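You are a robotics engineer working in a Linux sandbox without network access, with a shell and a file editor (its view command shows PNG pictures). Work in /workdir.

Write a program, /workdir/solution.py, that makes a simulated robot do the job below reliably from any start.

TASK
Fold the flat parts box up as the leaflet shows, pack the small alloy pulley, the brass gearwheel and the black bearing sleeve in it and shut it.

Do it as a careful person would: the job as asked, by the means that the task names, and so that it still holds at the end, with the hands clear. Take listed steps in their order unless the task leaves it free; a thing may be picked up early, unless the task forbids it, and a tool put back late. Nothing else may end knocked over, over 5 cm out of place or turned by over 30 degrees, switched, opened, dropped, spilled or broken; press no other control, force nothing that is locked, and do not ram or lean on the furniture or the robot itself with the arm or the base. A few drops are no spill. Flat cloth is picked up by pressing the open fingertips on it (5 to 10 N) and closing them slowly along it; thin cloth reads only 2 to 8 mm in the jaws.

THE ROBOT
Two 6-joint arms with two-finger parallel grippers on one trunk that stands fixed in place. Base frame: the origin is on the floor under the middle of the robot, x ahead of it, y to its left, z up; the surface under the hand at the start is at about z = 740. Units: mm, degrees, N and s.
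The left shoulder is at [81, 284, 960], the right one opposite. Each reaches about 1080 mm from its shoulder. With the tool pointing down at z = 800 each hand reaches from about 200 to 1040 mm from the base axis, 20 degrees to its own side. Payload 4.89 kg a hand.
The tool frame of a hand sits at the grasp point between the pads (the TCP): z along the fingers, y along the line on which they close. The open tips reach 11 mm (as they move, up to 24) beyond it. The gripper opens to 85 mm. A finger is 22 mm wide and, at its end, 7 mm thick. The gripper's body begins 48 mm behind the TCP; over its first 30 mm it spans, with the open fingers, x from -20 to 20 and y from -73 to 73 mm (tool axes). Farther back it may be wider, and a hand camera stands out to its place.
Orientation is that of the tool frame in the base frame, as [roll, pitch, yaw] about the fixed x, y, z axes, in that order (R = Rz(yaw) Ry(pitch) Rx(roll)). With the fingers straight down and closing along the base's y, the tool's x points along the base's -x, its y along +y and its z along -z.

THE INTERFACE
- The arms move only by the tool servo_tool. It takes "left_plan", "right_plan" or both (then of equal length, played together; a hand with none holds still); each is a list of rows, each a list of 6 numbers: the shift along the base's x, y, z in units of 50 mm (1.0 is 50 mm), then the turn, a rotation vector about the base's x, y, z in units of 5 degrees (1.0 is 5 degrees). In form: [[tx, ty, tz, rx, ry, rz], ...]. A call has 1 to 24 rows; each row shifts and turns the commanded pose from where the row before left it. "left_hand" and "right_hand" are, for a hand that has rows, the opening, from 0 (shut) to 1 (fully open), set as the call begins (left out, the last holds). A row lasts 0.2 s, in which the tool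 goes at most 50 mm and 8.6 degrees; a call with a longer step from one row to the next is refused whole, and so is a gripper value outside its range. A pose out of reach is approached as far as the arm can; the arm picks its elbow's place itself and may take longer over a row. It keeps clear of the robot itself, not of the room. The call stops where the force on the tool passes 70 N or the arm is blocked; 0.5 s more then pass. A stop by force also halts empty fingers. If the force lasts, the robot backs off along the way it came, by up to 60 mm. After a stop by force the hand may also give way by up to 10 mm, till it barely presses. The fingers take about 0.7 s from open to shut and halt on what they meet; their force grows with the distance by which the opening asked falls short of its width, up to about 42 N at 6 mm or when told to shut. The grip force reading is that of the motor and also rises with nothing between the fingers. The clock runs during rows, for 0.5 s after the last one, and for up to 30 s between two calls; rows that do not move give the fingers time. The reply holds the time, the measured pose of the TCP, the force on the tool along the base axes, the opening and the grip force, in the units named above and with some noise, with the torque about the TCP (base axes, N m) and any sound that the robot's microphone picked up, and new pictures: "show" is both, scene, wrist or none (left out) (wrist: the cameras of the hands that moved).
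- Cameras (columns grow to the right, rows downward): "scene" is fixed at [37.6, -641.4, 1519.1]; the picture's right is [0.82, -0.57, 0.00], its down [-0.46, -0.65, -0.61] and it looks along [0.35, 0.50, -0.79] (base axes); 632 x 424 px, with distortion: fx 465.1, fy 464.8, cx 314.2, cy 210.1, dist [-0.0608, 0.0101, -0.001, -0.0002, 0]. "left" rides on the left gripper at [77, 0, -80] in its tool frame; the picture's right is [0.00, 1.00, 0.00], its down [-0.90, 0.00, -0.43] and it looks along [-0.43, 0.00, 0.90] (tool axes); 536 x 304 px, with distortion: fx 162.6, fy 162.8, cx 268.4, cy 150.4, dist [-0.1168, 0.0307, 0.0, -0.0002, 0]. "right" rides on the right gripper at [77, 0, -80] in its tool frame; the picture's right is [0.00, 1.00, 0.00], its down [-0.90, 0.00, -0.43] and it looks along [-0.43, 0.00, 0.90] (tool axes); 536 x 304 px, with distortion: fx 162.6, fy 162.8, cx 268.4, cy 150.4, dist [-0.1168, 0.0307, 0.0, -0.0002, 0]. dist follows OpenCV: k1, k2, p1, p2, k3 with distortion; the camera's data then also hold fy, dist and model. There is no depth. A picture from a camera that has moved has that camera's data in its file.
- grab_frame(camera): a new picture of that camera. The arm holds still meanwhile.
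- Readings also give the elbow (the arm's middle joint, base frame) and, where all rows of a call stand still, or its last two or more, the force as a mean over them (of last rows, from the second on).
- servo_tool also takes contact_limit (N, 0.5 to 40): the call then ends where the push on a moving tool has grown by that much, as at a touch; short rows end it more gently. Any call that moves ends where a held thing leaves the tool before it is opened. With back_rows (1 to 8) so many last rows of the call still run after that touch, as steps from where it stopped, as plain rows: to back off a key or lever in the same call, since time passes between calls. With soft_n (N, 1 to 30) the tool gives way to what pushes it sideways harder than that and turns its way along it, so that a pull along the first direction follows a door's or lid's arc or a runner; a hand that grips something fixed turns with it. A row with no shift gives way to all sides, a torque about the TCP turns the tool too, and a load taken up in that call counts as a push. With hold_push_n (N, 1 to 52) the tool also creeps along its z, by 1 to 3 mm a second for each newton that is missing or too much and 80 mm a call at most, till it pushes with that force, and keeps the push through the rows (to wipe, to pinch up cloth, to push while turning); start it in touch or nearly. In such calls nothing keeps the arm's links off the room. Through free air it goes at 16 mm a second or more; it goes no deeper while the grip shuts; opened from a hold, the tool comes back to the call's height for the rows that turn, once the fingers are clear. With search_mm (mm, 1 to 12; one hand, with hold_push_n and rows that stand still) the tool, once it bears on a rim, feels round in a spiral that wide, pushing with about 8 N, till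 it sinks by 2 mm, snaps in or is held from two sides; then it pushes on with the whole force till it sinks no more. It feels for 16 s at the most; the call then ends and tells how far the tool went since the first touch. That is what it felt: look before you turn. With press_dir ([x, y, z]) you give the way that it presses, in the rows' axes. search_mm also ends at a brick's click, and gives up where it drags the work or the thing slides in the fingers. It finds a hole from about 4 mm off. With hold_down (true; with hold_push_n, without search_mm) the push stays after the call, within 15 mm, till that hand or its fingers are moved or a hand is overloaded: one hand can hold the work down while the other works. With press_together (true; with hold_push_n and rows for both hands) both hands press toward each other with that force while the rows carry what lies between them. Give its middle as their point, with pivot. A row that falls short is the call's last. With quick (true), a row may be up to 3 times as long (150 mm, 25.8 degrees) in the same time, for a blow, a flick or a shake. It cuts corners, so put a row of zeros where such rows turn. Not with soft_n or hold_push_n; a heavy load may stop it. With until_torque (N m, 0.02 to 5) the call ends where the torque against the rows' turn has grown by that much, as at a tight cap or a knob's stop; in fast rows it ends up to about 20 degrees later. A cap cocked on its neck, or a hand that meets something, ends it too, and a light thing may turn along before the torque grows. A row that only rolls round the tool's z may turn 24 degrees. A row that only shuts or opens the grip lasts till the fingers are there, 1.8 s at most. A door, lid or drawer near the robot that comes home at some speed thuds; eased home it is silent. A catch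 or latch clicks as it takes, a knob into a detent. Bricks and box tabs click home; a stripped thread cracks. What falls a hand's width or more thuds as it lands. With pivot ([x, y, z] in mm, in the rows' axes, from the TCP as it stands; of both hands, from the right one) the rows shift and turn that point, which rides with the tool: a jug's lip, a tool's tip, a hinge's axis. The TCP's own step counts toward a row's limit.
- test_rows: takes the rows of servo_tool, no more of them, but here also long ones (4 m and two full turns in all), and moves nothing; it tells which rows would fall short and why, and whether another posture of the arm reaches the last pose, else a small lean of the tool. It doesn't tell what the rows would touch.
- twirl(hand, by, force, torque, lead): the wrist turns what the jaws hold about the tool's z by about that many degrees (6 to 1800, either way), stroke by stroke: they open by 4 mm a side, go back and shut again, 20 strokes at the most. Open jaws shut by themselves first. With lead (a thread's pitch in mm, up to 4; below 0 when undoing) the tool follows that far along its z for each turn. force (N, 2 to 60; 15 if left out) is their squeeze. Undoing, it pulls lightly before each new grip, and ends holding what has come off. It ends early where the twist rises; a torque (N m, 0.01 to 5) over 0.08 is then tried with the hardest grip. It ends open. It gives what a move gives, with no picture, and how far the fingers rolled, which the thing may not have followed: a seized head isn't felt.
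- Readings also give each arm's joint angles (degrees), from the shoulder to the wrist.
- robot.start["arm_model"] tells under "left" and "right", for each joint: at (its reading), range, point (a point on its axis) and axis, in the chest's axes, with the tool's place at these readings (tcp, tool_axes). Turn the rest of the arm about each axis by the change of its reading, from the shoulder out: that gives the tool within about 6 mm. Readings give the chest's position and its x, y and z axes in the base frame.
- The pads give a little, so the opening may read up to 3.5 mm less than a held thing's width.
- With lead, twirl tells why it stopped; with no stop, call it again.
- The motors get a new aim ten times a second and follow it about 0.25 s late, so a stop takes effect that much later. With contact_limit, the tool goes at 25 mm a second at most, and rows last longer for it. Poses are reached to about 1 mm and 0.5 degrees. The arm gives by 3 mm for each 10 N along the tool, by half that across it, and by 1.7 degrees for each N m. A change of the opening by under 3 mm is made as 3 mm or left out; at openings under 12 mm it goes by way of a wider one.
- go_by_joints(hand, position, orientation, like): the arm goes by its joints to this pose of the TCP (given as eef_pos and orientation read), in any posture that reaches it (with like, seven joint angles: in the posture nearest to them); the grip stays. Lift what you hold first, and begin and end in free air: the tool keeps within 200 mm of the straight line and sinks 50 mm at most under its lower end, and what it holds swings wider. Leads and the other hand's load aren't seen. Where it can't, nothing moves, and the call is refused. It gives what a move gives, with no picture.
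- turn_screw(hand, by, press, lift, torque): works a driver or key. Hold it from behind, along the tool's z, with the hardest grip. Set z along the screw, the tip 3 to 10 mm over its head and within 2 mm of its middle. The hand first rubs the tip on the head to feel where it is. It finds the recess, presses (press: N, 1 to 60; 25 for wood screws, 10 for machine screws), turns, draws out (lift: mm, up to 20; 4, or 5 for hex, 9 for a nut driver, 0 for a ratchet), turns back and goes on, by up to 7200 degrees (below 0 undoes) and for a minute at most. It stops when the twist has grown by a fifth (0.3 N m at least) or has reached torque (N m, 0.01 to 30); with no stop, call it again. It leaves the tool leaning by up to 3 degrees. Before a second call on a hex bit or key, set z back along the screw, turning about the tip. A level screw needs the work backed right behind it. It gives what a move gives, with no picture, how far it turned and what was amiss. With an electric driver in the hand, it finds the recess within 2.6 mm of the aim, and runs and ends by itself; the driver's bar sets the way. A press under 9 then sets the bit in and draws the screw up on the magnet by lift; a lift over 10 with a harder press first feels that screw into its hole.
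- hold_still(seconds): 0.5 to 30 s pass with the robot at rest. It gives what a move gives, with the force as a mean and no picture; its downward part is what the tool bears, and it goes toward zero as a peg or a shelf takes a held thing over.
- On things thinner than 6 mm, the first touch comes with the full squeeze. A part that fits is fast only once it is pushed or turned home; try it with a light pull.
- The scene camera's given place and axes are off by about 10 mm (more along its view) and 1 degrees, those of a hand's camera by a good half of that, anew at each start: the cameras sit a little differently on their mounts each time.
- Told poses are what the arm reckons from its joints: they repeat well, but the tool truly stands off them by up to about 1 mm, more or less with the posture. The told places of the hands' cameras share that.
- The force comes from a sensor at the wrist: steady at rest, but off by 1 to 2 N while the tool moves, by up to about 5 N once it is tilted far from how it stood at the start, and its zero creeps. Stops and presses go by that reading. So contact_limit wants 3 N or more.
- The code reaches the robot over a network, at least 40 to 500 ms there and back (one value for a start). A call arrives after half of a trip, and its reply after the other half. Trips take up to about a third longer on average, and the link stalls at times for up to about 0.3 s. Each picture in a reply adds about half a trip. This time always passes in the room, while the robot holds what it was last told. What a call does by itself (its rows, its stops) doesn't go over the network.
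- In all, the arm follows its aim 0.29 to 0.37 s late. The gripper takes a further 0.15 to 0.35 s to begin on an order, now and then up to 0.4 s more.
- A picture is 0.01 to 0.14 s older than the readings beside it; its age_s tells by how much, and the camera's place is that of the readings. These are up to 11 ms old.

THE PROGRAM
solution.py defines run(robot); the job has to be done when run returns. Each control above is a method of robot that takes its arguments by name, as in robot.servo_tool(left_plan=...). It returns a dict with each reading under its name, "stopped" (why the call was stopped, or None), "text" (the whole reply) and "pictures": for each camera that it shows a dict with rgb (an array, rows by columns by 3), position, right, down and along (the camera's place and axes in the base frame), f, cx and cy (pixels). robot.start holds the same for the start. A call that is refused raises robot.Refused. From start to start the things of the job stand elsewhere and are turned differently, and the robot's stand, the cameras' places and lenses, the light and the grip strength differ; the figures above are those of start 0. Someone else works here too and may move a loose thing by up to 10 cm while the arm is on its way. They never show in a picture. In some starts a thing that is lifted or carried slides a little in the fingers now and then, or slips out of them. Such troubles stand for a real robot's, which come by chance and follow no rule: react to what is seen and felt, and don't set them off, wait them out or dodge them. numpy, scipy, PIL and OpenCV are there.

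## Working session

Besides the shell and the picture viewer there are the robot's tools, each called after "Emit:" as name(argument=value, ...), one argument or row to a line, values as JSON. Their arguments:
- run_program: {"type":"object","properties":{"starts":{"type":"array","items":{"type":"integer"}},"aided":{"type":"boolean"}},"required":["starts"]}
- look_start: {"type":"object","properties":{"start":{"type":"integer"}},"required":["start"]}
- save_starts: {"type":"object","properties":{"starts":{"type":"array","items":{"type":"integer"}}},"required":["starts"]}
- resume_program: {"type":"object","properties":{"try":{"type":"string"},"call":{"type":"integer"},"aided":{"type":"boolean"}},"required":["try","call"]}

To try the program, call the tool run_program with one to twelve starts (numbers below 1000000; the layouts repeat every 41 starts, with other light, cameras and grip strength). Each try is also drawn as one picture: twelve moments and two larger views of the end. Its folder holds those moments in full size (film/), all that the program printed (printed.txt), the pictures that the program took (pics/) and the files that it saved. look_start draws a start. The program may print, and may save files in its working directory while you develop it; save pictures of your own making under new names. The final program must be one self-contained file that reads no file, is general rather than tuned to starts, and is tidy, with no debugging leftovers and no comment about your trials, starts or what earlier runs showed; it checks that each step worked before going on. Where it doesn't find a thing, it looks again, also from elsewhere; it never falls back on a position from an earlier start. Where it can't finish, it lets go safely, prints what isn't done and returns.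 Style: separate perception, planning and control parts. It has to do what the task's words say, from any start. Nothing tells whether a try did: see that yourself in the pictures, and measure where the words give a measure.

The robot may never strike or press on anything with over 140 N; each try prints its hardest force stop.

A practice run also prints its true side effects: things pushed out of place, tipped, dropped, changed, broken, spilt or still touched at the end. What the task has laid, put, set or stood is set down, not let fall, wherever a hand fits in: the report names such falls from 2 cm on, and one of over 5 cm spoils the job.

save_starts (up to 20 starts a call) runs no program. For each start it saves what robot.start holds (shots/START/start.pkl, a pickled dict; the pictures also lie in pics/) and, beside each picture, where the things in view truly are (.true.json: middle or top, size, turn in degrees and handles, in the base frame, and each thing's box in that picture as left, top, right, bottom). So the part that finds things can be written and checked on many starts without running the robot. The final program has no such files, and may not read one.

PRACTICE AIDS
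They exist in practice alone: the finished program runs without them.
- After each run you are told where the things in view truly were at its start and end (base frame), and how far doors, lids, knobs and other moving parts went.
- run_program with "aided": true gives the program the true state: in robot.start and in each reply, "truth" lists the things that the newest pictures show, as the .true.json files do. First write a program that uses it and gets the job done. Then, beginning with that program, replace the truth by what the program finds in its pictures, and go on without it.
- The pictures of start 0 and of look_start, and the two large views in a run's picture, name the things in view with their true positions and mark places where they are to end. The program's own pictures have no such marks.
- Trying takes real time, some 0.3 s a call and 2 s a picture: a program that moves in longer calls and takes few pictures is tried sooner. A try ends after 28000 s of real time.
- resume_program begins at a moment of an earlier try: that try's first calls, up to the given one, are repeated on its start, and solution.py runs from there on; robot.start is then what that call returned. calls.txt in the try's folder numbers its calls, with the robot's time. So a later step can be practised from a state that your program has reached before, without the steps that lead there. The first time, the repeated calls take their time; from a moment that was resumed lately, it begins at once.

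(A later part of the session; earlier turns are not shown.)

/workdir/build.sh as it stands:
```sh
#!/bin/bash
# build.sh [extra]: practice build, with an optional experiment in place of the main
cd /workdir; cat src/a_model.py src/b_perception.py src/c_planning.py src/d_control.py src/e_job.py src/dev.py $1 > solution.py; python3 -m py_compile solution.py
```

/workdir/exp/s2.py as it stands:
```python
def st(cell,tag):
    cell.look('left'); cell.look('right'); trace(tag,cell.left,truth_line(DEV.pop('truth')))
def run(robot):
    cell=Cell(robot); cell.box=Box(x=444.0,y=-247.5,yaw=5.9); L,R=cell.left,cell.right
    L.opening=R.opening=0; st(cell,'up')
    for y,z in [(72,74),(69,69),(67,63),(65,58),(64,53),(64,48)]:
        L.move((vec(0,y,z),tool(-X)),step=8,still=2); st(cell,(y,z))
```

Emit:
resume_program(
  try="053_start20",
  call=105,
  aided=true,
)

```text
start 20: the program ran to its end; ended at 251 s after 20 calls; force stops 0; side effects: parts box is still touched; parts box inner is still touched; picture: runs/055_start20/film.png
truly, at the start (base frame, mm): flat parts box middle [419.0, -178.0, 741.0], turned -170.0 degrees; small alloy pulley middle [357.0, 42.0, 748.0], turned -171.0 degrees; flat parts box inside top [419.0, -180.0, 743.0], turned -170.0 degrees; brass gearwheel middle [447.0, 124.0, 748.0], turned -168.0 degrees; black bearing sleeve middle [565.0, 145.0, 748.0], turned 105.0 degrees; leaflet middle [745.0, -273.0, 873.0], turned -88.0 degrees; flat parts box left back ear middle [554.0, -270.0, 741.0], turned to 0.0 degrees (shut 90.0, open 0.0); flat parts box left lid wing middle [562.0, -382.0, 741.0], turned to 0.0 degrees (shut 90.0, open 0.0); flat parts box left side middle [535.0, -159.0, 741.0], turned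 to 0.0 degrees (shut 90.0, open 0.0); flat parts box back wall middle [438.0, -290.0, 741.0], turned to -0.0 degrees (shut 90.0, open 0.0); flat parts box lid middle [456.0, -396.0, 741.0], turned to 0.0 degrees (shut 90.0, open 0.0); flat parts box left front ear middle [517.0, -48.0, 741.0], turned to -0.0 degrees (shut 90.0, open 0.0); flat parts box inner wall middle [390.0, -8.0, 741.0], turned to -0.0 degrees (shut 90.0, open 0.0); flat parts box lid flap middle [473.0, -498.0, 741.0], turned to 0.0 degrees (shut 90.0, open 0.0); flat parts box wall top middle [395.0, -37.0, 741.0], turned to -0.0 degrees (shut 90.0, open 0.0); flat parts box right lid wing middle [350.0, -418.0, 741.0], turned to 0.0 degrees (shut 90.0, open 0.0)
truly, at the end (base frame, mm): flat parts box middle [444.0, -248.0, 741.0], turned -174.0 degrees; small alloy pulley middle [357.0, 42.0, 748.0], turned -171.0 degrees; flat parts box inside top [444.0, -250.0, 743.0], turned -174.0 degrees; brass gearwheel middle [447.0, 124.0, 748.0], turned -168.0 degrees; black bearing sleeve middle [565.0, 145.0, 748.0], turned 105.0 degrees; flat parts box wall top middle [435.0, -164.0, 798.0], turned to 13.0 degrees (shut 90.0, open 0.0); flat parts box inner wall middle [438.0, -186.0, 787.0], turned to 110.1 degrees (shut 90.0, open 0.0); flat parts box front wall middle [435.0, -162.0, 768.0], turned to 90.5 degrees (shut 90.0, open 0.0); flat parts box left front ear middle [501.0, -159.0, 771.0], turned to 90.9 degrees (shut 90.0, open 0.0); flat parts box right front ear middle [371.0, -173.0, 771.0], turned to 90.7 degrees (shut 90.0, open 0.0); flat parts box back wall middle [456.0, -361.0, 741.0], turned to 0.3 degrees (shut 90.0, open 0.0); flat parts box left side middle [538.0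, -239.0, 768.0], turned to 83.5 degrees (shut 90.0, open 0.0); flat parts box right side middle [351.0, -258.0, 768.0], turned to 84.5 degrees (shut 90.0, open 0.0); flat parts box left back ear middle [561.0, -347.0, 766.0], turned to -23.5 degrees (shut 90.0, open 0.0); flat parts box right back ear middle [345.0, -366.0, 766.0], turned to -35.9 degrees (shut 90.0, open 0.0); flat parts box lid middle [467.0, -468.0, 742.0], turned to -0.3 degrees (shut 90.0, open 0.0)
truly, parts that move: flat parts box left back ear turns from 90 (shut) to 0 (open) degrees: 0 at the start, -50.8 to 0.1 on the way, -23.5 at the end; flat parts box left lid wing turns from 90 (shut) to 0 (open) degrees: 0 at the start, 0 to 0.1 on the way, 0.1 at the end; flat parts box left side turns from 90 (shut) to 0 (open) degrees: 0 at the start, 0 to 152.7 on the way, 83.5 at the end; flat parts box back wall turns from 90 (shut) to 0 (open) degrees: -0 at the start, -0 to 0.3 on the way, 0.3 at the end; flat parts box lid turns from 90 (shut) to 0 (open) degrees: 0 at the start, -0.3 to 0 on the way, -0.3 at the end; flat parts box left front ear turns from 90 (shut) to 0 (open) degrees: -0 at the start, -50.8 to 143.5 on the way, 90.9 at the end; flat parts box inner wall turns from 90 (shut) to 0 (open) degrees: -0 at the start, -0 to 110.1 on the way, 110.1 at the end; flat parts box lid flap turns from 90 (shut) to 0 (open) degrees: 0 at the start, -0.1 to 0 on the way, -0 at the end
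238 up l tip [-0.2 74.1 78.3] F [0.4 1.3 1.9] op 0.0 fw=90 iw=38 lbe=-24 lfe=90 ls=83 rbe=-36 rfe=90 rs=85 wt=7 @444,-248,6
240 (72, 74) l tip [ 0.2 71.4 75.5] F [-0.5  1.4  4.5] op 0.0 fw=90 iw=44 lbe=-24 lfe=91 ls=83 rbe=-36 rfe=90 rs=85 wt=8 @444,-248,6
242 (69, 69) l tip [ 0.1 68.7 71.5] F [-0.7  1.3  6. ] op 0.0 fw=90 iw=52 lbe=-24 lfe=91 ls=83 rbe=-36 rfe=91 rs=85 wt=12 @444,-248,6
244 (67, 63) l tip [ 0.2 66.3 66.1] F [1.2 0.3 7.1] op 0.0 fw=90 iw=65 lbe=-24 lfe=91 ls=83 rbe=-36 rfe=91 rs=85 wt=14 @444,-248,6
246 (65, 58) l tip [ 0.  65.4 61.4] F [0.1 3.1 8.8] op 0.0 fw=91 iw=79 lbe=-24 lfe=92 ls=83 rbe=-36 rfe=92 rs=85 wt=14 @444,-248,6
248 (64, 53) l tip [ 0.2 63.4 57. ] F [-0.1  2.5  9.1] op 0.0 fw=91 iw=93 lbe=-24 lfe=96 ls=83 rbe=-36 rfe=98 rs=84 wt=14 @444,-248,6
250 (64, 48) l tip [ 0.2 63.3 51.8] F [-0.3  1.4 11.4] op 0.0 fw=90 iw=110 lbe=-24 lfe=91 ls=84 rbe=-36 rfe=91 rs=84 wt=13 @444,-248,6
```

```bash
cd /workdir; awk '$2>236 && $2<246' runs/053_start1/calls.txt | tr '\n' ';'; sed -i 's/x=444.0,y=-247.5,yaw=5.9/x=443.1,y=-252.5,yaw=4.0/; s/(64,53),(64,48)\]/(64,53),(64,48),(66,43),(67,38)]/' exp/s2.py; ./build.sh exp/s2.py
```

```text
105 239.6 s servo_tool;106 242.4 s servo_tool;107 244.1 s servo_tool;108 245.8 s servo_tool;
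```

Emit:
resume_program(
  try="053_start1",
  call=106,
  aided=true,
)

```text
start 1: the program ran to its end; ended at 260 s after 26 calls; force stops 0; side effects: parts box is still touched; parts box inner is still touched; picture: runs/056_start1/film.png
truly, at the start (base frame, mm): flat parts box middle [430.0, -211.0, 741.0], turned 179.0 degrees; small alloy pulley middle [574.0, 94.0, 748.0], turned -22.0 degrees; flat parts box inside top [430.0, -212.0, 743.0], turned 179.0 degrees; brass gearwheel middle [469.0, 100.0, 748.0], turned 33.0 degrees; black bearing sleeve middle [558.0, 176.0, 748.0], turned -41.0 degrees; flat parts box left back ear middle [546.0, -326.0, 741.0], turned to 0.0 degrees (shut 90.0, open 0.0); flat parts box left side middle [549.0, -213.0, 741.0], turned to 0.0 degrees (shut 90.0, open 0.0); leaflet middle [789.0, -98.0, 873.0], turned -84.0 degrees; flat parts box left lid wing middle [533.0, -438.0, 741.0], turned to 0.0 degrees (shut 90.0, open 0.0); flat parts box back wall middle [428.0, -324.0, 741.0], turned to -0.0 degrees (shut 90.0, open 0.0); flat parts box left front ear middle [551.0, -101.0, 741.0], turned to -0.0 degrees (shut 90.0, open 0.0); flat parts box lid middle [426.0, -432.0, 741.0], turned to 0.0 degrees (shut 90.0, open 0.0); flat parts box front wall middle [433.0, -97.0, 741.0], turned to -0.0 degrees (shut 90.0, open 0.0); flat parts box wall top middle [434.0, -67.0, 741.0], turned to -0.0 degrees (shut 90.0, open 0.0); flat parts box inner wall middle [434.0, -38.0, 741.0], turned to -0.0 degrees (shut 90.0, open 0.0); flat parts box right back ear middle [310.0, -321.0, 741.0], turned to 0.0 degrees (shut 90.0, open 0.0)
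truly, at the end (base frame, mm): flat parts box middle [444.0, -254.0, 741.0], turned -176.0 degrees; small alloy pulley middle [574.0, 94.0, 748.0], turned -22.0 degrees; flat parts box inside top [444.0, -255.0, 743.0], turned -176.0 degrees; brass gearwheel middle [469.0, 100.0, 748.0], turned 33.0 degrees; black bearing sleeve middle [558.0, 176.0, 748.0], turned -41.0 degrees; flat parts box wall top middle [438.0, -168.0, 798.0], turned to 14.1 degrees (shut 90.0, open 0.0); flat parts box inner wall middle [439.0, -187.0, 783.0], turned to 120.4 degrees (shut 90.0, open 0.0); flat parts box front wall middle [438.0, -167.0, 768.0], turned to 89.8 degrees (shut 90.0, open 0.0); flat parts box left front ear middle [503.0, -166.0, 771.0], turned to 89.5 degrees (shut 90.0, open 0.0); flat parts box right front ear middle [374.0, -175.0, 770.0], turned to 89.6 degrees (shut 90.0, open 0.0); flat parts box back wall middle [452.0, -367.0, 741.0], turned to 0.2 degrees (shut 90.0, open 0.0); flat parts box right side middle [350.0, -260.0, 768.0], turned to 85.4 degrees (shut 90.0, open 0.0); flat parts box left side middle [538.0, -247.0, 768.0], turned to 84.5 degrees (shut 90.0, open 0.0); flat parts box left back ear middle [558.0, -355.0, 767.0], turned to -26.2 degrees (shut 90.0, open 0.0); flat parts box right back ear middle [341.0, -368.0, 766.0], turned to -35.1 degrees (shut 90.0, open 0.0); flat parts box lid middle [460.0, -474.0, 742.0], turned to -0.2 degrees (shut 90.0, open 0.0)
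truly, parts that move: flat parts box left back ear turns from 90 (shut) to 0 (open) degrees: 0 at the start, -54.4 to 0.1 on the way, -26.2 at the end; flat parts box left side turns from 90 (shut) to 0 (open) degrees: 0 at the start, 0 to 153.7 on the way, 84.5 at the end; flat parts box left lid wing turns from 90 (shut) to 0 (open) degrees: 0 at the start, 0 to 0.1 on the way, 0.1 at the end; flat parts box back wall turns from 90 (shut) to 0 (open) degrees: -0 at the start, -0 to 0.3 on the way, 0.2 at the end; flat parts box left front ear turns from 90 (shut) to 0 (open) degrees: -0 at the start, -54.5 to 142 on the way, 89.5 at the end; flat parts box lid turns from 90 (shut) to 0 (open) degrees: 0 at the start, -0.3 to 0 on the way, -0.2 at the end; flat parts box front wall turns from 90 (shut) to 0 (open) degrees: -0 at the start, -0.1 to 90.6 on the way, 89.8 at the end; flat parts box wall top turns from 90 (shut) to 0 (open) degrees: -0 at the start, -0.2 to 14.9 on the way, 14.1 at the end
242 up l tip [-0.9 74.3 78.8] F [0.9 1.9 2.1] op 0.0 fw=89 iw=40 lbe=-26 lfe=89 ls=83 rbe=-35 rfe=89 rs=85 wt=7 @444,-254,4
244 (72, 74) l tip [-0.2 71.4 75.5] F [-1.1  1.4  4. ] op 0.0 fw=90 iw=44 lbe=-26 lfe=91 ls=83 rbe=-35 rfe=90 rs=85 wt=8 @444,-254,4
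247 (69, 69) l tip [ 0.1 68.8 71.5] F [-1.3  0.8  5.2] op 0.0 fw=90 iw=52 lbe=-26 lfe=91 ls=83 rbe=-35 rfe=90 rs=85 wt=11 @444,-254,4
249 (67, 63) l tip [ 0.  66.  65.5] F [-0.8  0.3  7.1] op 0.0 fw=90 iw=66 lbe=-26 lfe=91 ls=83 rbe=-35 rfe=90 rs=85 wt=13 @444,-254,4
251 (65, 58) l tip [-0.2 65.  61.5] F [-0.6  3.6  7.6] op 0.0 fw=91 iw=77 lbe=-26 lfe=91 ls=83 rbe=-35 rfe=91 rs=85 wt=15 @444,-254,4
253 (64, 53) l tip [ 0.3 63.7 56.6] F [0.3 2.5 8.3] op 0.0 fw=91 iw=92 lbe=-26 lfe=92 ls=83 rbe=-35 rfe=92 rs=85 wt=15 @444,-254,4
255 (64, 48) l tip [ 0.6 63.3 51.6] F [1.1 0.1 7. ] op 0.0 fw=90 iw=110 lbe=-26 lfe=91 ls=83 rbe=-35 rfe=90 rs=85 wt=13 @444,-254,4
257 (66, 43) l tip [ 0.6 64.  49.1] F [ 0.8 -1.6 11.9] op 0.0 fw=90 iw=117 lbe=-26 lfe=90 ls=84 rbe=-35 rfe=90 rs=85 wt=13 @444,-254,4
260 (67, 38) l tip [ 0.5 63.4 47.5] F [-0.4 -3.4 17.5] op 0.0 fw=90 iw=120 lbe=-26 lfe=90 ls=84 rbe=-35 rfe=90 rs=85 wt=14 @444,-254,4
```

```bash
cd /workdir && ls && wc -l src/*.py && cat build.sh && cat src/e_job.py
```

```text
__pycache__
bak
build.sh
chk.py
edit.py
exp
kin.py
last.sh
lg.sh
lib.py
mont.py
off.py
pics
res.py
runs
shots
solution.py
src
start0
summ.py
t1.py
t2.py
t3.py
t4.py
t5.py
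tp1.py
tp2.py
tp3.py
tp4.py
tp5.py
tp6.py
tp7.py
tp8.py
tp9.py
v
  162 src/a_model.py
  280 src/b_perception.py
  224 src/c_planning.py
  197 src/d_control.py
   38 src/dev.py
  600 src/e_job.py
 1501 total
#!/bin/bash
# build.sh [extra]: practice build, with an optional experiment in place of the main
cd /workdir; cat src/a_model.py src/b_perception.py src/c_planning.py src/d_control.py src/e_job.py src/dev.py $1 > solution.py; python3 -m py_compile solution.py
# ======================================================================================
# The job
# ======================================================================================

REST = {'left': (vec(500, 380, 260), tool(-X)), 'right': (vec(520, -600, 260), tool(-X))}
SURVEY = {
    'right': [(vec(480, -150, 200), tool(-X)), (vec(470, -300, 200), tool(-Y)),
              (vec(470, -490, 200), tool(-Y)), (vec(480, -430, 200), tool(-X))],
    'left': [(vec(480, 0, 200), tool(-X)), (vec(450, -20, 200), tool(Y)), (vec(450, -200, 170), tool(Y))],
}


def rest(arm):
    """Raise the hand and take it aside."""
    position, axes = arm.command
    arm.shape(arm.opening)
    if position[2] < TABLE_Z + 190:
        arm.shift((TABLE_Z + 190 - position[2]) * Z)
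    arm.move(REST[arm.name], frame=BASE)


def survey(cell):
    """Look the table over with both hands; find the blank and how the cameras truly sit."""
    pictures = []
    for arm, other in ((cell.right, cell.left), (cell.left, cell.right)):
        rest(other)
        for view in SURVEY[arm.name]:
            arm.shape(0).move(view, still=2, frame=BASE)
            pictures.append(cell.look(arm.name))
    rest(cell.left)
    rough = find_blank(pictures)
    if rough is None:
        return None
    fit = fit_box(pictures, rough, calibrate=True, reaches=(14, 8, 4, 2, 2))
    trace('survey', fit)
    if fit.agreement < 0.5:
        return None
    cell.box, cell.mounts = fit.box, fit.mounts
    return TableMap(pictures, fit.box)


def slide_blank(cell, table, route):
    """Press a fingertip on each end of the blank and slide it along the route."""
    places = dict(zip((cell.left, cell.right), plan_slide_grips(table, [cell.box] + route)))
    for arm, (point, axes) in places.items():
        arm.shape(0).move((point + 150 * Z, axes), (point + 15 * Z, axes), still=3)
    fit = fit_box([cell.look(arm.name) for arm in places], cell.box)
    trace('look', fit)
    still_there = fit.agreement > 0.4 and np.linalg.norm(fit.box.origin - cell.box.origin) < 10
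    if still_there and all(arm.touch_down() for arm in places):
        trace('touch', cell.left, cell.right)
        paths = {arm: [arm.command] * 5 for arm in places}
        stations = [cell.box] + route
        for here, there in zip(stations, stations[1:]):
            rows = 1 + int(max(np.linalg.norm(there.origin - here.origin) / 12, abs(there['yaw'] - here['yaw']) / 2))
            for arm, poses in paths.items():
                position, axes = arm.command
                end = (there.to_base(cell.box.from_base(position)), there.axes @ cell.box.axes.T @ axes)
                poses += between(poses[-1], end, rows)
        cell.play(paths, hold_push_n=12)
        trace('slid', cell.left, cell.right)
    cell.play({arm: arm.rise(120) for arm in places})
    for arm in places:
        arm.settle()


def lay_out_blank(cell):
    """Bring the blank to where there is room to fold it."""
    for _ in range(7):
        table = survey(cell)
        if table is None:
            continue
        goal = plan_workplace(table)
        here, there = workplace_cost(table, [[cell.box[name] for name in POSE], goal])
        trace('workplace', goal, round(here, 1), round(there, 1), table)
        if here < there + 1.5:
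            return
        slide_blank(cell, table, plan_slide(table, cell.box, goal))
    raise Trouble('the blank was not found, or could not be slid to a free place')


def relocate(cell, arm, views, folds=(), scan=None):
    """Look at the box from the views in turn till the model fits; update its pose and the folds."""
    pictures = []
    for view in views:
        arm.shape(arm.opening).move(view, still=2)
        pictures.append(cell.look(arm.name))
        guess = cell.box
        for name, angles in (scan or {}).items():
            guess = guess.but({name: scan_fold(pictures, guess, [name], angles)})
        fit = fit_box(pictures, guess, POSE + tuple(folds))
        trace('look', fit)
        if fit.agreement > 0.55 and fit.count > 60:
            cell.box = fit.box
            return True
    return False


def lift_edge(arm, flap, squeeze, top):
    """Raise a flap from the table by its edge. Returns where that edge was felt, or None if it slipped."""
    axes, outside = lift_axes(flap), flap.length + 8

    def to(out, up, **options):
        arm.move((flap_point(flap, out, up), axes), **options)

    def felt():
        return arm.force() @ flap.outward

    arm.shape(85 if flap is not TUCK_FLAP else 70, flap.outward)
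    to(outside, 80)
    to(outside, 6, still=3)
    arm.settle()
    to(outside, -2.2, step=3, still=3)
    floor = -2.2 + np.clip((arm.force()[2] - 1.2) / 3, -1.5, 3)
    trace('  table', arm)
    to(outside, floor)
    for out in (flap.length - 4, flap.length - 7):
        to(out, floor, step=2, still=3)
        if felt() > 4:
            break
    trace('  edge', arm)
    edge = (arm.tip() - flap.hinge) @ flap.outward
    held = felt() > 4
    if held:
        to(edge - squeeze / 2.9, floor, still=3)
        arm.move(*plan_edge_lift(flap, edge - squeeze / 2.9, floor, top), still=8)
        held = np.linalg.norm(arm.force()) > 4
        trace('  top', arm)
    to(flap.length + 9, flap.length - 6)
    return edge if held else None


def raise_flap(arm, flap, top=50):
    for squeeze in (18, 21, 24):
        edge = lift_edge(arm, flap, squeeze, top)
        if edge is not None:
            return edge - flap.length
    raise Trouble(f'the {flap.name} could not be raised from the table')


def fold_over(cell, arm, flap, offset, top, seconds=5):
    """Fold a raised flap well past where it is to rest, and hold it there while the crease sets."""
    path = plan_fold_over(flap, offset, np.linspace(20, top, 15))
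    start, axes = path[0]
    behind = start + flap.outward * 12
    arm.shape(0).move((behind + 40 * Z, axes), still=3)
    arm.move((behind, axes), *path, still=2)
    trace('  over', arm)
    cell.wait(seconds)
    back = plan_fold_over(flap, offset, np.linspace(top, 55, 6)[1:])
    arm.move(*back, (back[-1][0] + 55 * Z, axes))


def fold_flap(cell, arm, flap, views, wanted):
    """Fold a flap till it is seen to rest at the wanted angle or more."""
    offset, top = 0.0, flap.fold_to
    for _ in range(4):
        if cell.box[flap.name] < 20:
            offset = raise_flap(arm, flap)
        fold_over(cell, arm, flap, offset, top)
        cell.box = cell.box.but({flap.name: wanted + 4})
        if not relocate(cell, arm, views, [flap.name], {flap.name: np.arange(0, 121, 4)}):
            raise Trouble(f'the box was lost from sight while its {flap.name} was folded')
        if cell.box[flap.name] >= wanted:
            return
        if cell.box[flap.name] > 40:
            top = min(172, top + 1.6 * (wanted + 3 - cell.box[flap.name]))
    if cell.box[flap.name] < wanted - 5:
        raise Trouble(f'the {flap.name} does not stay folded')


FRONT_VIEWS = [(vec(0, 120, 130), tool(Y)), (vec(0, 90, 180), tool(Y))]
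BACK_VIEWS = [(vec(0, -340, 130), tool(-Y)), (vec(0, -370, 180), tool(-Y))]


def fold_sides(cell):
    """Leaflet step 2. The right hand pins the floor from here on."""
    for _ in range(4):
        laid_out = cell.box
        cell.right.hold_down(vec(0, -15, 0), tool(-Y, 35, -Y))
        trace('held', cell.right)
        cell.left.shape(0)
        if (relocate(cell, cell.left, FRONT_VIEWS) and np.linalg.norm(cell.box.origin - laid_out.origin) < 12
                and abs(cell.box['yaw'] - laid_out['yaw']) < 4):
            break
        let_go(cell.right)
        lay_out_blank(cell)
    else:
        raise Trouble('the blank does not stay where it is laid')
    for flap in SIDE_FLAPS:
        side = flap.name.split()[0]
        cell.box = cell.box.but({side + ' front ear': -32, side + ' back ear': -32})
        fold_flap(cell, cell.left, flap, FRONT_VIEWS, 87)


def let_go(arm):
    """Lift a hand off what it pins."""
    arm.shift(30 * Z, step=10)
    arm.shift(130 * Z, still=2)
    arm.settle()


def swing_ear(cell, arm, plan, sx, start, top):
    path = plan(sx, np.linspace(start, top, 13))
    point, axes = path[0]
    point = point + (38 * sx * X if start == 0 else 0)
    arm.shape(0).move((point + 85 * Z, axes), (point, axes), *path, still=2)
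    cell.wait(2.5)
    back = plan(sx, np.linspace(top, 65, 5)[1:])
    arm.move(*back, (back[-1][0] + 80 * Z, back[-1][1]))


def fold_ears(cell, arm, end, views):
    """Leaflet steps 3 and 6: swing the two ears at one end in."""
    plan, start, top = (plan_front_ear, 0, 144) if end == 'front' else (plan_back_ear, -55, 150)
    for sx in (1, -1):
        name, folds = f'{SIDES[sx]} {end} ear', [SIDES[sx] + ' side'] if end == 'front' else []
        for _ in range(3):
            swing_ear(cell, arm, plan, sx, start, top)
            cell.box = cell.box.but({name: 85})
            if not relocate(cell, arm, views, folds, {name: np.arange(-35, 96, 10)}):
                raise Trouble(f'the box was lost from sight while its {name} was folded')
            if cell.box[name] > 50:
                break
        else:
            raise Trouble(f'the {name} does not stay folded')


def turn_inner_wall_in(cell):
    """Leaflet step 4: raise the front wall, and bend the inner wall down over the ears."""
    arm = cell.left
    arm.shape(85).move((vec(0, 160, 120), tool(-X)))
    raise_flap(arm, INNER_FLAP, 62)
    arm.shape(0).move(RAISE_FRONT[0], still=3)
    arm.move(*RAISE_FRONT[1:], step=10, still=10)
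    trace('  wall up', arm)
    for pose in BEND_INNER:
        arm.move(pose, step=8, still=2)
        trace('  bend', arm)
        if arm.force()[2] > 16:
            break
    cell.wait(3)
    arm.move(*LEAVE_INNER, step=20)


def lock_front_wall(cell):
    """Leaflet step 5: pinch the doubled wall and press its top till the tabs click into the floor."""
    arm = cell.left
    path = plan_stand_wall()
    arm.shape(85, Y).move(*path[:3], still=2)
    arm.settle()
    arm.move(*path[3:], still=2)
    for lean, height, opening in CLOSE_ON_WALL:
        arm.shape(opening, Y).move((vec(0, 89.3, height), tool(-X, lean, Y)), step=6, turn_step=4, still=2)
        trace('  close', arm)
    arm.shape(12).move((WALL_GRIP + 4 * Z, tool(-X)), (WALL_GRIP + 6 * Z, tool(-X, PALM_LEAN, X)),
                       turn_step=4, still=3)
    trace('  leaned', arm)
    heard = len(cell.sounds)
    for _ in range(22):
        push = arm.force()[2]
        if push > 16 and arm.opening:
            arm.grip(8)
            arm.grip(0)
        elif push > (50 if ' '.join(cell.sounds[heard:]).count('click') > 1 else 60):
            break
        else:
            arm.shift(-np.clip((62 - push) / 4, 1, 3) * Z, still=3)
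        trace('  press', arm)
    cell.wait(3)
    arm.shift(arm.force()[2] / 2.7 * Z, step=5, still=2)
    arm.grip(40)
    arm.shift(vec(30, 0, 90), still=2)
    arm.settle()


LOCKED_FRONT = {'front wall': 89.5, 'wall top': 84, 'inner wall': 96, 'near side': 89.4, 'far side': 89.4,
                'near front ear': 89.5, 'far front ear': 89.5}


def fold_front(cell):
    """Leaflet steps 4 and 5."""
    turn_inner_wall_in(cell)
    for _ in range(3):
        lock_front_wall(cell)
        cell.box = cell.box.but(LOCKED_FRONT)
        cell.left.shape(0).move((vec(0, 120, 140), tool(-X)))
        seen = relocate(cell, cell.left, FRONT_VIEWS, ['front wall'], {'front wall': np.arange(30, 95, 4)})
        if seen and cell.box['front wall'] > 82:
            cell.box = cell.box.but(LOCKED_FRONT)
            return
    raise Trouble('the inner wall did not click into the floor')


def fold_back_ears(cell):
    """Leaflet step 6. The left hand pins the floor."""
    let_go(cell.right)
    cell.right.move((vec(0, -300, 190), tool(-Y)))
    cell.left.hold_down(vec(0, 15, 0), tool(Y, 25, Y), 35)
    views = [(vec(0, -190, 130), tool(-Y)), (vec(0, -230, 180), tool(-Y))]
    if not relocate(cell, cell.right, views):
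        raise Trouble('the box was lost from sight')
    fold_ears(cell, cell.right, 'back', views)
    let_go(cell.left)
    rest(cell.left)


TOP_VIEWS = [(vec(-10, -60, 210), tool(-X)), (vec(0, -140, 230), tool(-Y))]


def fold_back_wall(cell):
    """Leaflet step 7: rock the tray back by its front wall, so that the table folds the back wall up."""
    arm, axes = cell.right, tool(-X)
    for _ in range(3):
        arm.shape(45).move((WALL_GRIP + 130 * Z, axes), (WALL_GRIP, axes), still=2)
        arm.settle()
        arm.grip(0)
        trace('  pinch', arm)
        if 6 < arm.gap() < 16:
            up = [rocked(WALL_GRIP, axes, a) for a in range(0, 91, 5)]
            if not arm.move(*[(point - 2 * Z, a) for point, a in up], still=2, carrying=True):
                trace('  tipped', arm)
                cell.wait(4)
                arm.move(*up[::-1], still=2, carrying=True)
        arm.grip(45)
        arm.shift(130 * Z)
        cell.box = cell.box.but({'back wall': 35})
        arm.shape(0)
        if not relocate(cell, arm, TOP_VIEWS, ['back wall'], {'back wall': np.arange(0, 61, 4)}):
            raise Trouble('the box was lost from sight while its back wall was folded')
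        if cell.box['back wall'] > 24:
            return
    raise Trouble('the back wall does not stay folded')


def fold_lid_flaps(cell):
    """Leaflet step 8: the left hand rocks the lid down onto the table, the right one folds its flaps."""
    left, right = cell.left, cell.right
    right.shape(0).move((vec(0, -420, 230), tool(-Y)))
    slope, point, axes = cell.box['back wall'], vec(0, -216, CARD), tool(Y, 26, Y)
    arc = [(rocked(point + 6 * Z, axes, -a)[0], axes) for a in np.linspace(slope + 8, 4, 9)]
    left.shape(0).move((vec(0, 60, 230), tool(Y)), (arc[0][0] + 100 * Z, axes), arc[0], still=2)
    left.move(*arc, step=10, still=2)
    left.bear_down(46)
    trace('held', left)
    cell.box = cell.box.but({'rock': slope})
    if not relocate(cell, right, BACK_VIEWS, ['rock']):
        raise Trouble('the box was lost from sight as its lid was pressed down')
    for flap in WING_FLAPS:
        fold_flap(cell, right, flap, BACK_VIEWS, 91)
    fold_flap(cell, right, TUCK_FLAP, BACK_VIEWS, 60)

    tuck = cell.box['tuck']
    grip, grip_axes = flap_point(TUCK_FLAP, 18 * cos(tuck), 18 * sin(tuck)), tool(-X, 90 - tuck, -Y)
    right.shape(36).move((grip - 90 * grip_axes[:, 2], grip_axes), (grip, grip_axes), still=2)
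    right.grip(0)
    trace('  tuck pinched', right)
    left.shift(25 * Z, step=8)
    left.move((vec(0, -170, 200), axes), (vec(0, 60, 260), tool(Y)), still=2)
    left.settle()
    rest(left)
    right.move(*[rocked(grip, grip_axes, -a) for a in [*np.linspace(0, slope + 14, 10), slope + 2]], step=10,
               still=2)
    trace('  righted', right)
    right.grip(36)
    right.shift(100 * Z)
    cell.box = cell.box.but({'rock': 0, 'back wall': slope})
    right.shape(0)
    if not relocate(cell, right, TOP_VIEWS, ['back wall'], {'back wall': np.arange(10, 61, 4)}):
        raise Trouble('the box was not set upright again')


TRAY_VIEWS = [(vec(0, -20, 150), tool(Y)), (vec(0, -35, 200), tool(Y)), (vec(60, 0, 170), tool(-X))]
SEARCH_VIEWS = [(vec(460, 160, 210), tool(Y)), (vec(460, 340, 210), tool(Y)), (vec(460, -10, 210), tool(Y)),
                (vec(400, 190, 210), tool(-X)), (vec(580, 190, 230), tool(-X)), (vec(460, 450, 210), tool(Y))]


def look_around(cell, arm, middle, half, floor=0.0):
    x, y, _ = middle
    sightings = find_parts(cell.look(arm.name), (x - half, x + half), (y - half, y + half), floor)
    trace('parts', *[(s.part.name[:5], s.place[:2], round(s.score, 2)) for s in sightings])
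    return sightings


def in_tray(cell, sighting):
    return bool(np.all(np.abs(cell.box.from_base(sighting.place)[:2]) < vec(HALF_X, HALF_Y)))


def near_any(sighting, others):
    return any(np.linalg.norm((sighting.place - other.place)[:2]) < 15 for other in others)


def look_into_tray(cell, expected):
    """Find the tray anew, and the parts in it; with fewer than expected, look again from elsewhere."""
    arm, inside = cell.left, []
    arm.shape(GRIP_OPENING)
    if not relocate(cell, arm, TRAY_VIEWS):
        raise Trouble('the box was lost from sight while it was packed')
    for view in TRAY_VIEWS:
        arm.move(view, still=2)
        inside += [seen for seen in look_around(cell, arm, cell.box.origin, 130, CARD)
                   if in_tray(cell, seen) and not near_any(seen, inside)]
        if len(inside) >= expected:
            break
    return inside


def parts_on_table(cell):
    """Go from view to view over the table; yields each part that is seen beside the box."""
    for view in SEARCH_VIEWS:
        cell.left.shape(GRIP_OPENING).move(view, still=2, frame=BASE)
        for sighting in look_around(cell, cell.left, vec(470, view[0][1], 0), 340):
            if not in_tray(cell, sighting):
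                yield sighting


def pick(cell, target):
    """Look at a part from close by and grip it. Returns it as seen there, or None."""
    arm, inside = cell.left, in_tray(cell, target)
    for _ in range(3):
        view = BASE.from_base(target.place) + vec(35, 0, 85), part_tool(target.place)
        arm.shape(GRIP_OPENING).move(view, still=2, frame=BASE)
        near = [seen for seen in look_around(cell, arm, target.place, 150, CARD * inside)
                if in_tray(cell, seen) == inside]
        if not near:
            return None
        last, target = target, min(near, key=lambda seen: np.linalg.norm(seen.place - target.place))
        if near_any(target, [last]):
            break
    axes = plan_pick(target, obstacles(cell.box, [seen for seen in near if seen is not target]), cell.box)
    top = BASE.from_base(target.place)
    arm.move((top + 55 * Z, axes), (top + 8 * Z, axes), still=2, frame=BASE)
    arm.settle()
    tip_height = 9 + 11 * np.linalg.norm(axes[:2, 2])
    if not arm.move((top + (tip_height - PART_HEIGHT) * Z, axes), step=5, frame=BASE, contact_limit=4):
        arm.grip(0)
        trace('  gripped', arm)
        if 36 < arm.gap() < 57:
            return target
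        arm.grip(GRIP_OPENING)
    arm.shift(90 * Z)
    return None


def carry_in(cell, held, others):
    """Carry the part low to the box, over its front wall, and set it down. Returns where, or None."""
    arm, box = cell.left, cell.box
    position, axes = arm.command
    start = position + finger_reach(0) * axes[:, 2]
    end, end_axes = plan_place(held.part, axes, others, box)
    over, gate = WALL + CARD + 9, box.to_base((0, HALF_Y + 75, 0))

    def at(place, height):
        return vec(*place[:2], height)

    if in_tray(cell, held):
        path = [(at(start, 28), axes)]
    else:
        path = [(at(start, 25), axes), (at(gate, 25), end_axes), (at(gate, over), end_axes),
                (at(box.to_base((0, 40, 0)), over), end_axes), (at(end, 45), end_axes)]
    lost = arm.move(*path, (at(end, 28), end_axes), step=25, still=2, frame=BASE, carrying=True)
    trace('  carried', arm)
    if not lost and arm.gap() > 36:
        arm.settle()
        arm.shift(-28 * Z, step=4, contact_limit=3.5, carrying=True)
        trace('  down', arm)
    placed = not lost and arm.gap() > 36 and arm.tip()[2] < 16
    arm.grip(2 * held.part.radius + 10)
    arm.shift(110 * Z)
    return held._replace(place=at(end, TABLE_Z + CARD + PART_HEIGHT)) if placed else None


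def pack_parts(cell):
    """Set the parts down in the box one by one. One that has fallen in is taken up and set down anew."""
    rest(cell.right)
    cell.left.shape(GRIP_OPENING).move((vec(0, 150, 200), tool(Y)))
    packed, strays = [], []
    for _ in range(14):
        held = next(filter(None, (pick(cell, seen) for seen in strays or parts_on_table(cell))), None)
        if held:
            placed = carry_in(cell, held, packed + [seen for seen in strays if not near_any(seen, [held])])
            packed += [placed] if placed else []
        elif strays:
            packed += strays
        elif len(packed) >= len(PARTS):
            return
        inside = look_into_tray(cell, min(len(packed), len(PARTS)))
        strays = [seen for seen in inside if not near_any(seen, packed)]
        if strays:
            packed = [known for known in packed if near_any(known, inside)]
        elif len(inside) == len(PARTS):
            return
    raise Trouble('not all the parts could be found and packed')


def swing_lid_over(cell):
    """The right hand pushes the lid up and over; the left one keeps the box from sliding away."""
    left, right = cell.left, cell.right
    stop, axes = vec(0, HALF_Y + 6, 42), tool(-X, 55, Y)
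    left.shape(0).move((vec(0, 170, 180), tool(-X)), (stop + vec(0, 40, 50), axes), (stop + 20 * Y, axes), (stop, axes))
    start = min(34, cell.box['back wall']) - 10
    right.shape(0).move((vec(0, -400, 230), tool(-X)), (vec(0, -400, 180), tool(-X, 75, -Y)),
                        (vec(0, -350, 90), tool(-X, 75, -Y)), plan_lid_push(start, 0), still=2)
    right.settle()
    right.move(*[plan_lid_push(a, 0) for a in np.linspace(start, 90, 12)],
               *[plan_lid_push(90, a) for a in np.linspace(10, 50, 9)], still=2)
    trace('  lid 50', left, right)
    left.move((vec(0, 150, 70), axes), (vec(0, 160, 120), tool(-X, 65, Y)))
    right.move(*[plan_lid_push(90, a) for a in (55, 60, 66)], still=2)


def guide_tuck_in(cell):
    """The left hand bends the sprung tuck behind the front wall as the right one lowers the lid."""
    left, right, tuck = cell.left, cell.right, cell.box['tuck']
    point, axes = plan_tuck_push(66, tuck - 8, 33)
    left.move((point + vec(0, 25, 15), axes), (point, axes), still=2)
    steps = [(67, a, 33) for a in np.linspace(tuck, 108, 7)]
    steps += [(69, 108, 33), (71, 108, 33), (73, 107, 33), (75, 106, 30), (77, 104, 26), (79, 102, 20)]
    cell.play({left: left.poses([plan_tuck_push(*step) for step in steps], still=2),
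               right: right.poses([plan_lid_push(90, step[0]) for step in steps])})
    trace('  tuck in', left, right)
    left.shift(vec(0, 45, 25))
    left.move((vec(0, 230, 200), tool(-X, 30, Y)))


def press_lid_home(cell):
    right = cell.right
    for lid in (84, 88, 90, 91):
        right.move(plan_lid_push(90, lid), step=5, still=3)
        trace('  lid', lid, right)
        if right.force()[2] > 12:
            break
    cell.wait(4)
    right.shift(15 * Z, step=5)
    right.shift(vec(0, -40, 150))


LID_VIEWS = [(vec(-20, -20, 150), tool(-X)), (vec(0, -90, 210), tool(-X))]


def shut_lid(cell):
    """Leaflet step 9. The tuck's spring against the front wall keeps the lid shut."""
    sprung_tuck = cell.box['tuck']
    for _ in range(3):
        cell.box = cell.box.but({'tuck': sprung_tuck})
        swing_lid_over(cell)
        guide_tuck_in(cell)
        press_lid_home(cell)
        cell.right.shape(85).move((vec(0, -120, 240), tool(-X)))
        cell.wait(4)
        cell.box = cell.box.but({'back wall': 88, 'lid': 92, 'tuck': 86})
        seen = relocate(cell, cell.right, LID_VIEWS, ['lid'], {'lid': np.arange(20, 97, 4)})
        if seen and cell.box['lid'] > 87:
            return
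    raise Trouble('the lid does not stay shut')


def withdraw(arm):
    """Set down or release what the hand holds, and take it clear of the work."""
    arm.command = arm.measured()
    if arm.opening == 0 and arm.gap() > 1.5:
        if arm.gap() > 36:
            arm.touch_down(70)
        arm.grip(arm.gap() + 15)
    rest(arm)


def fold_front_ears(cell):
    fold_ears(cell, cell.left, 'front', FRONT_VIEWS)


STEPS = [
    (lay_out_blank, 'laying the blank out'),
    (fold_sides, 'folding the sides up'),
    (fold_front_ears, 'folding the front ears in'),
    (fold_front, 'folding and locking the front wall'),
    (fold_back_ears, 'folding the back ears in'),
    (fold_back_wall, 'folding the back wall up'),
    (fold_lid_flaps, "folding the lid's wings and tuck"),
    (pack_parts, 'packing the pulley, the gearwheel and the sleeve'),
    (shut_lid, 'shutting the lid'),
]


def run(robot):
    cell = Cell(robot)
    for number, (step, _) in enumerate(STEPS):
        try:
            step(cell)
        except (Trouble, robot.Refused) as trouble:
            print(f'Stopped: {trouble}. Not done: {"; ".join(name for _, name in STEPS[number:])}.')
            break
    else:
        print('The box is folded, packed and shut.')
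    for arm in sorted((cell.left, cell.right), key=lambda arm: -arm.measured()[0][2]):
        try:
            withdraw(arm)
        except (Trouble, robot.Refused) as trouble:
            print(f'The {arm.name} hand could not be taken clear: {trouble}.')
```

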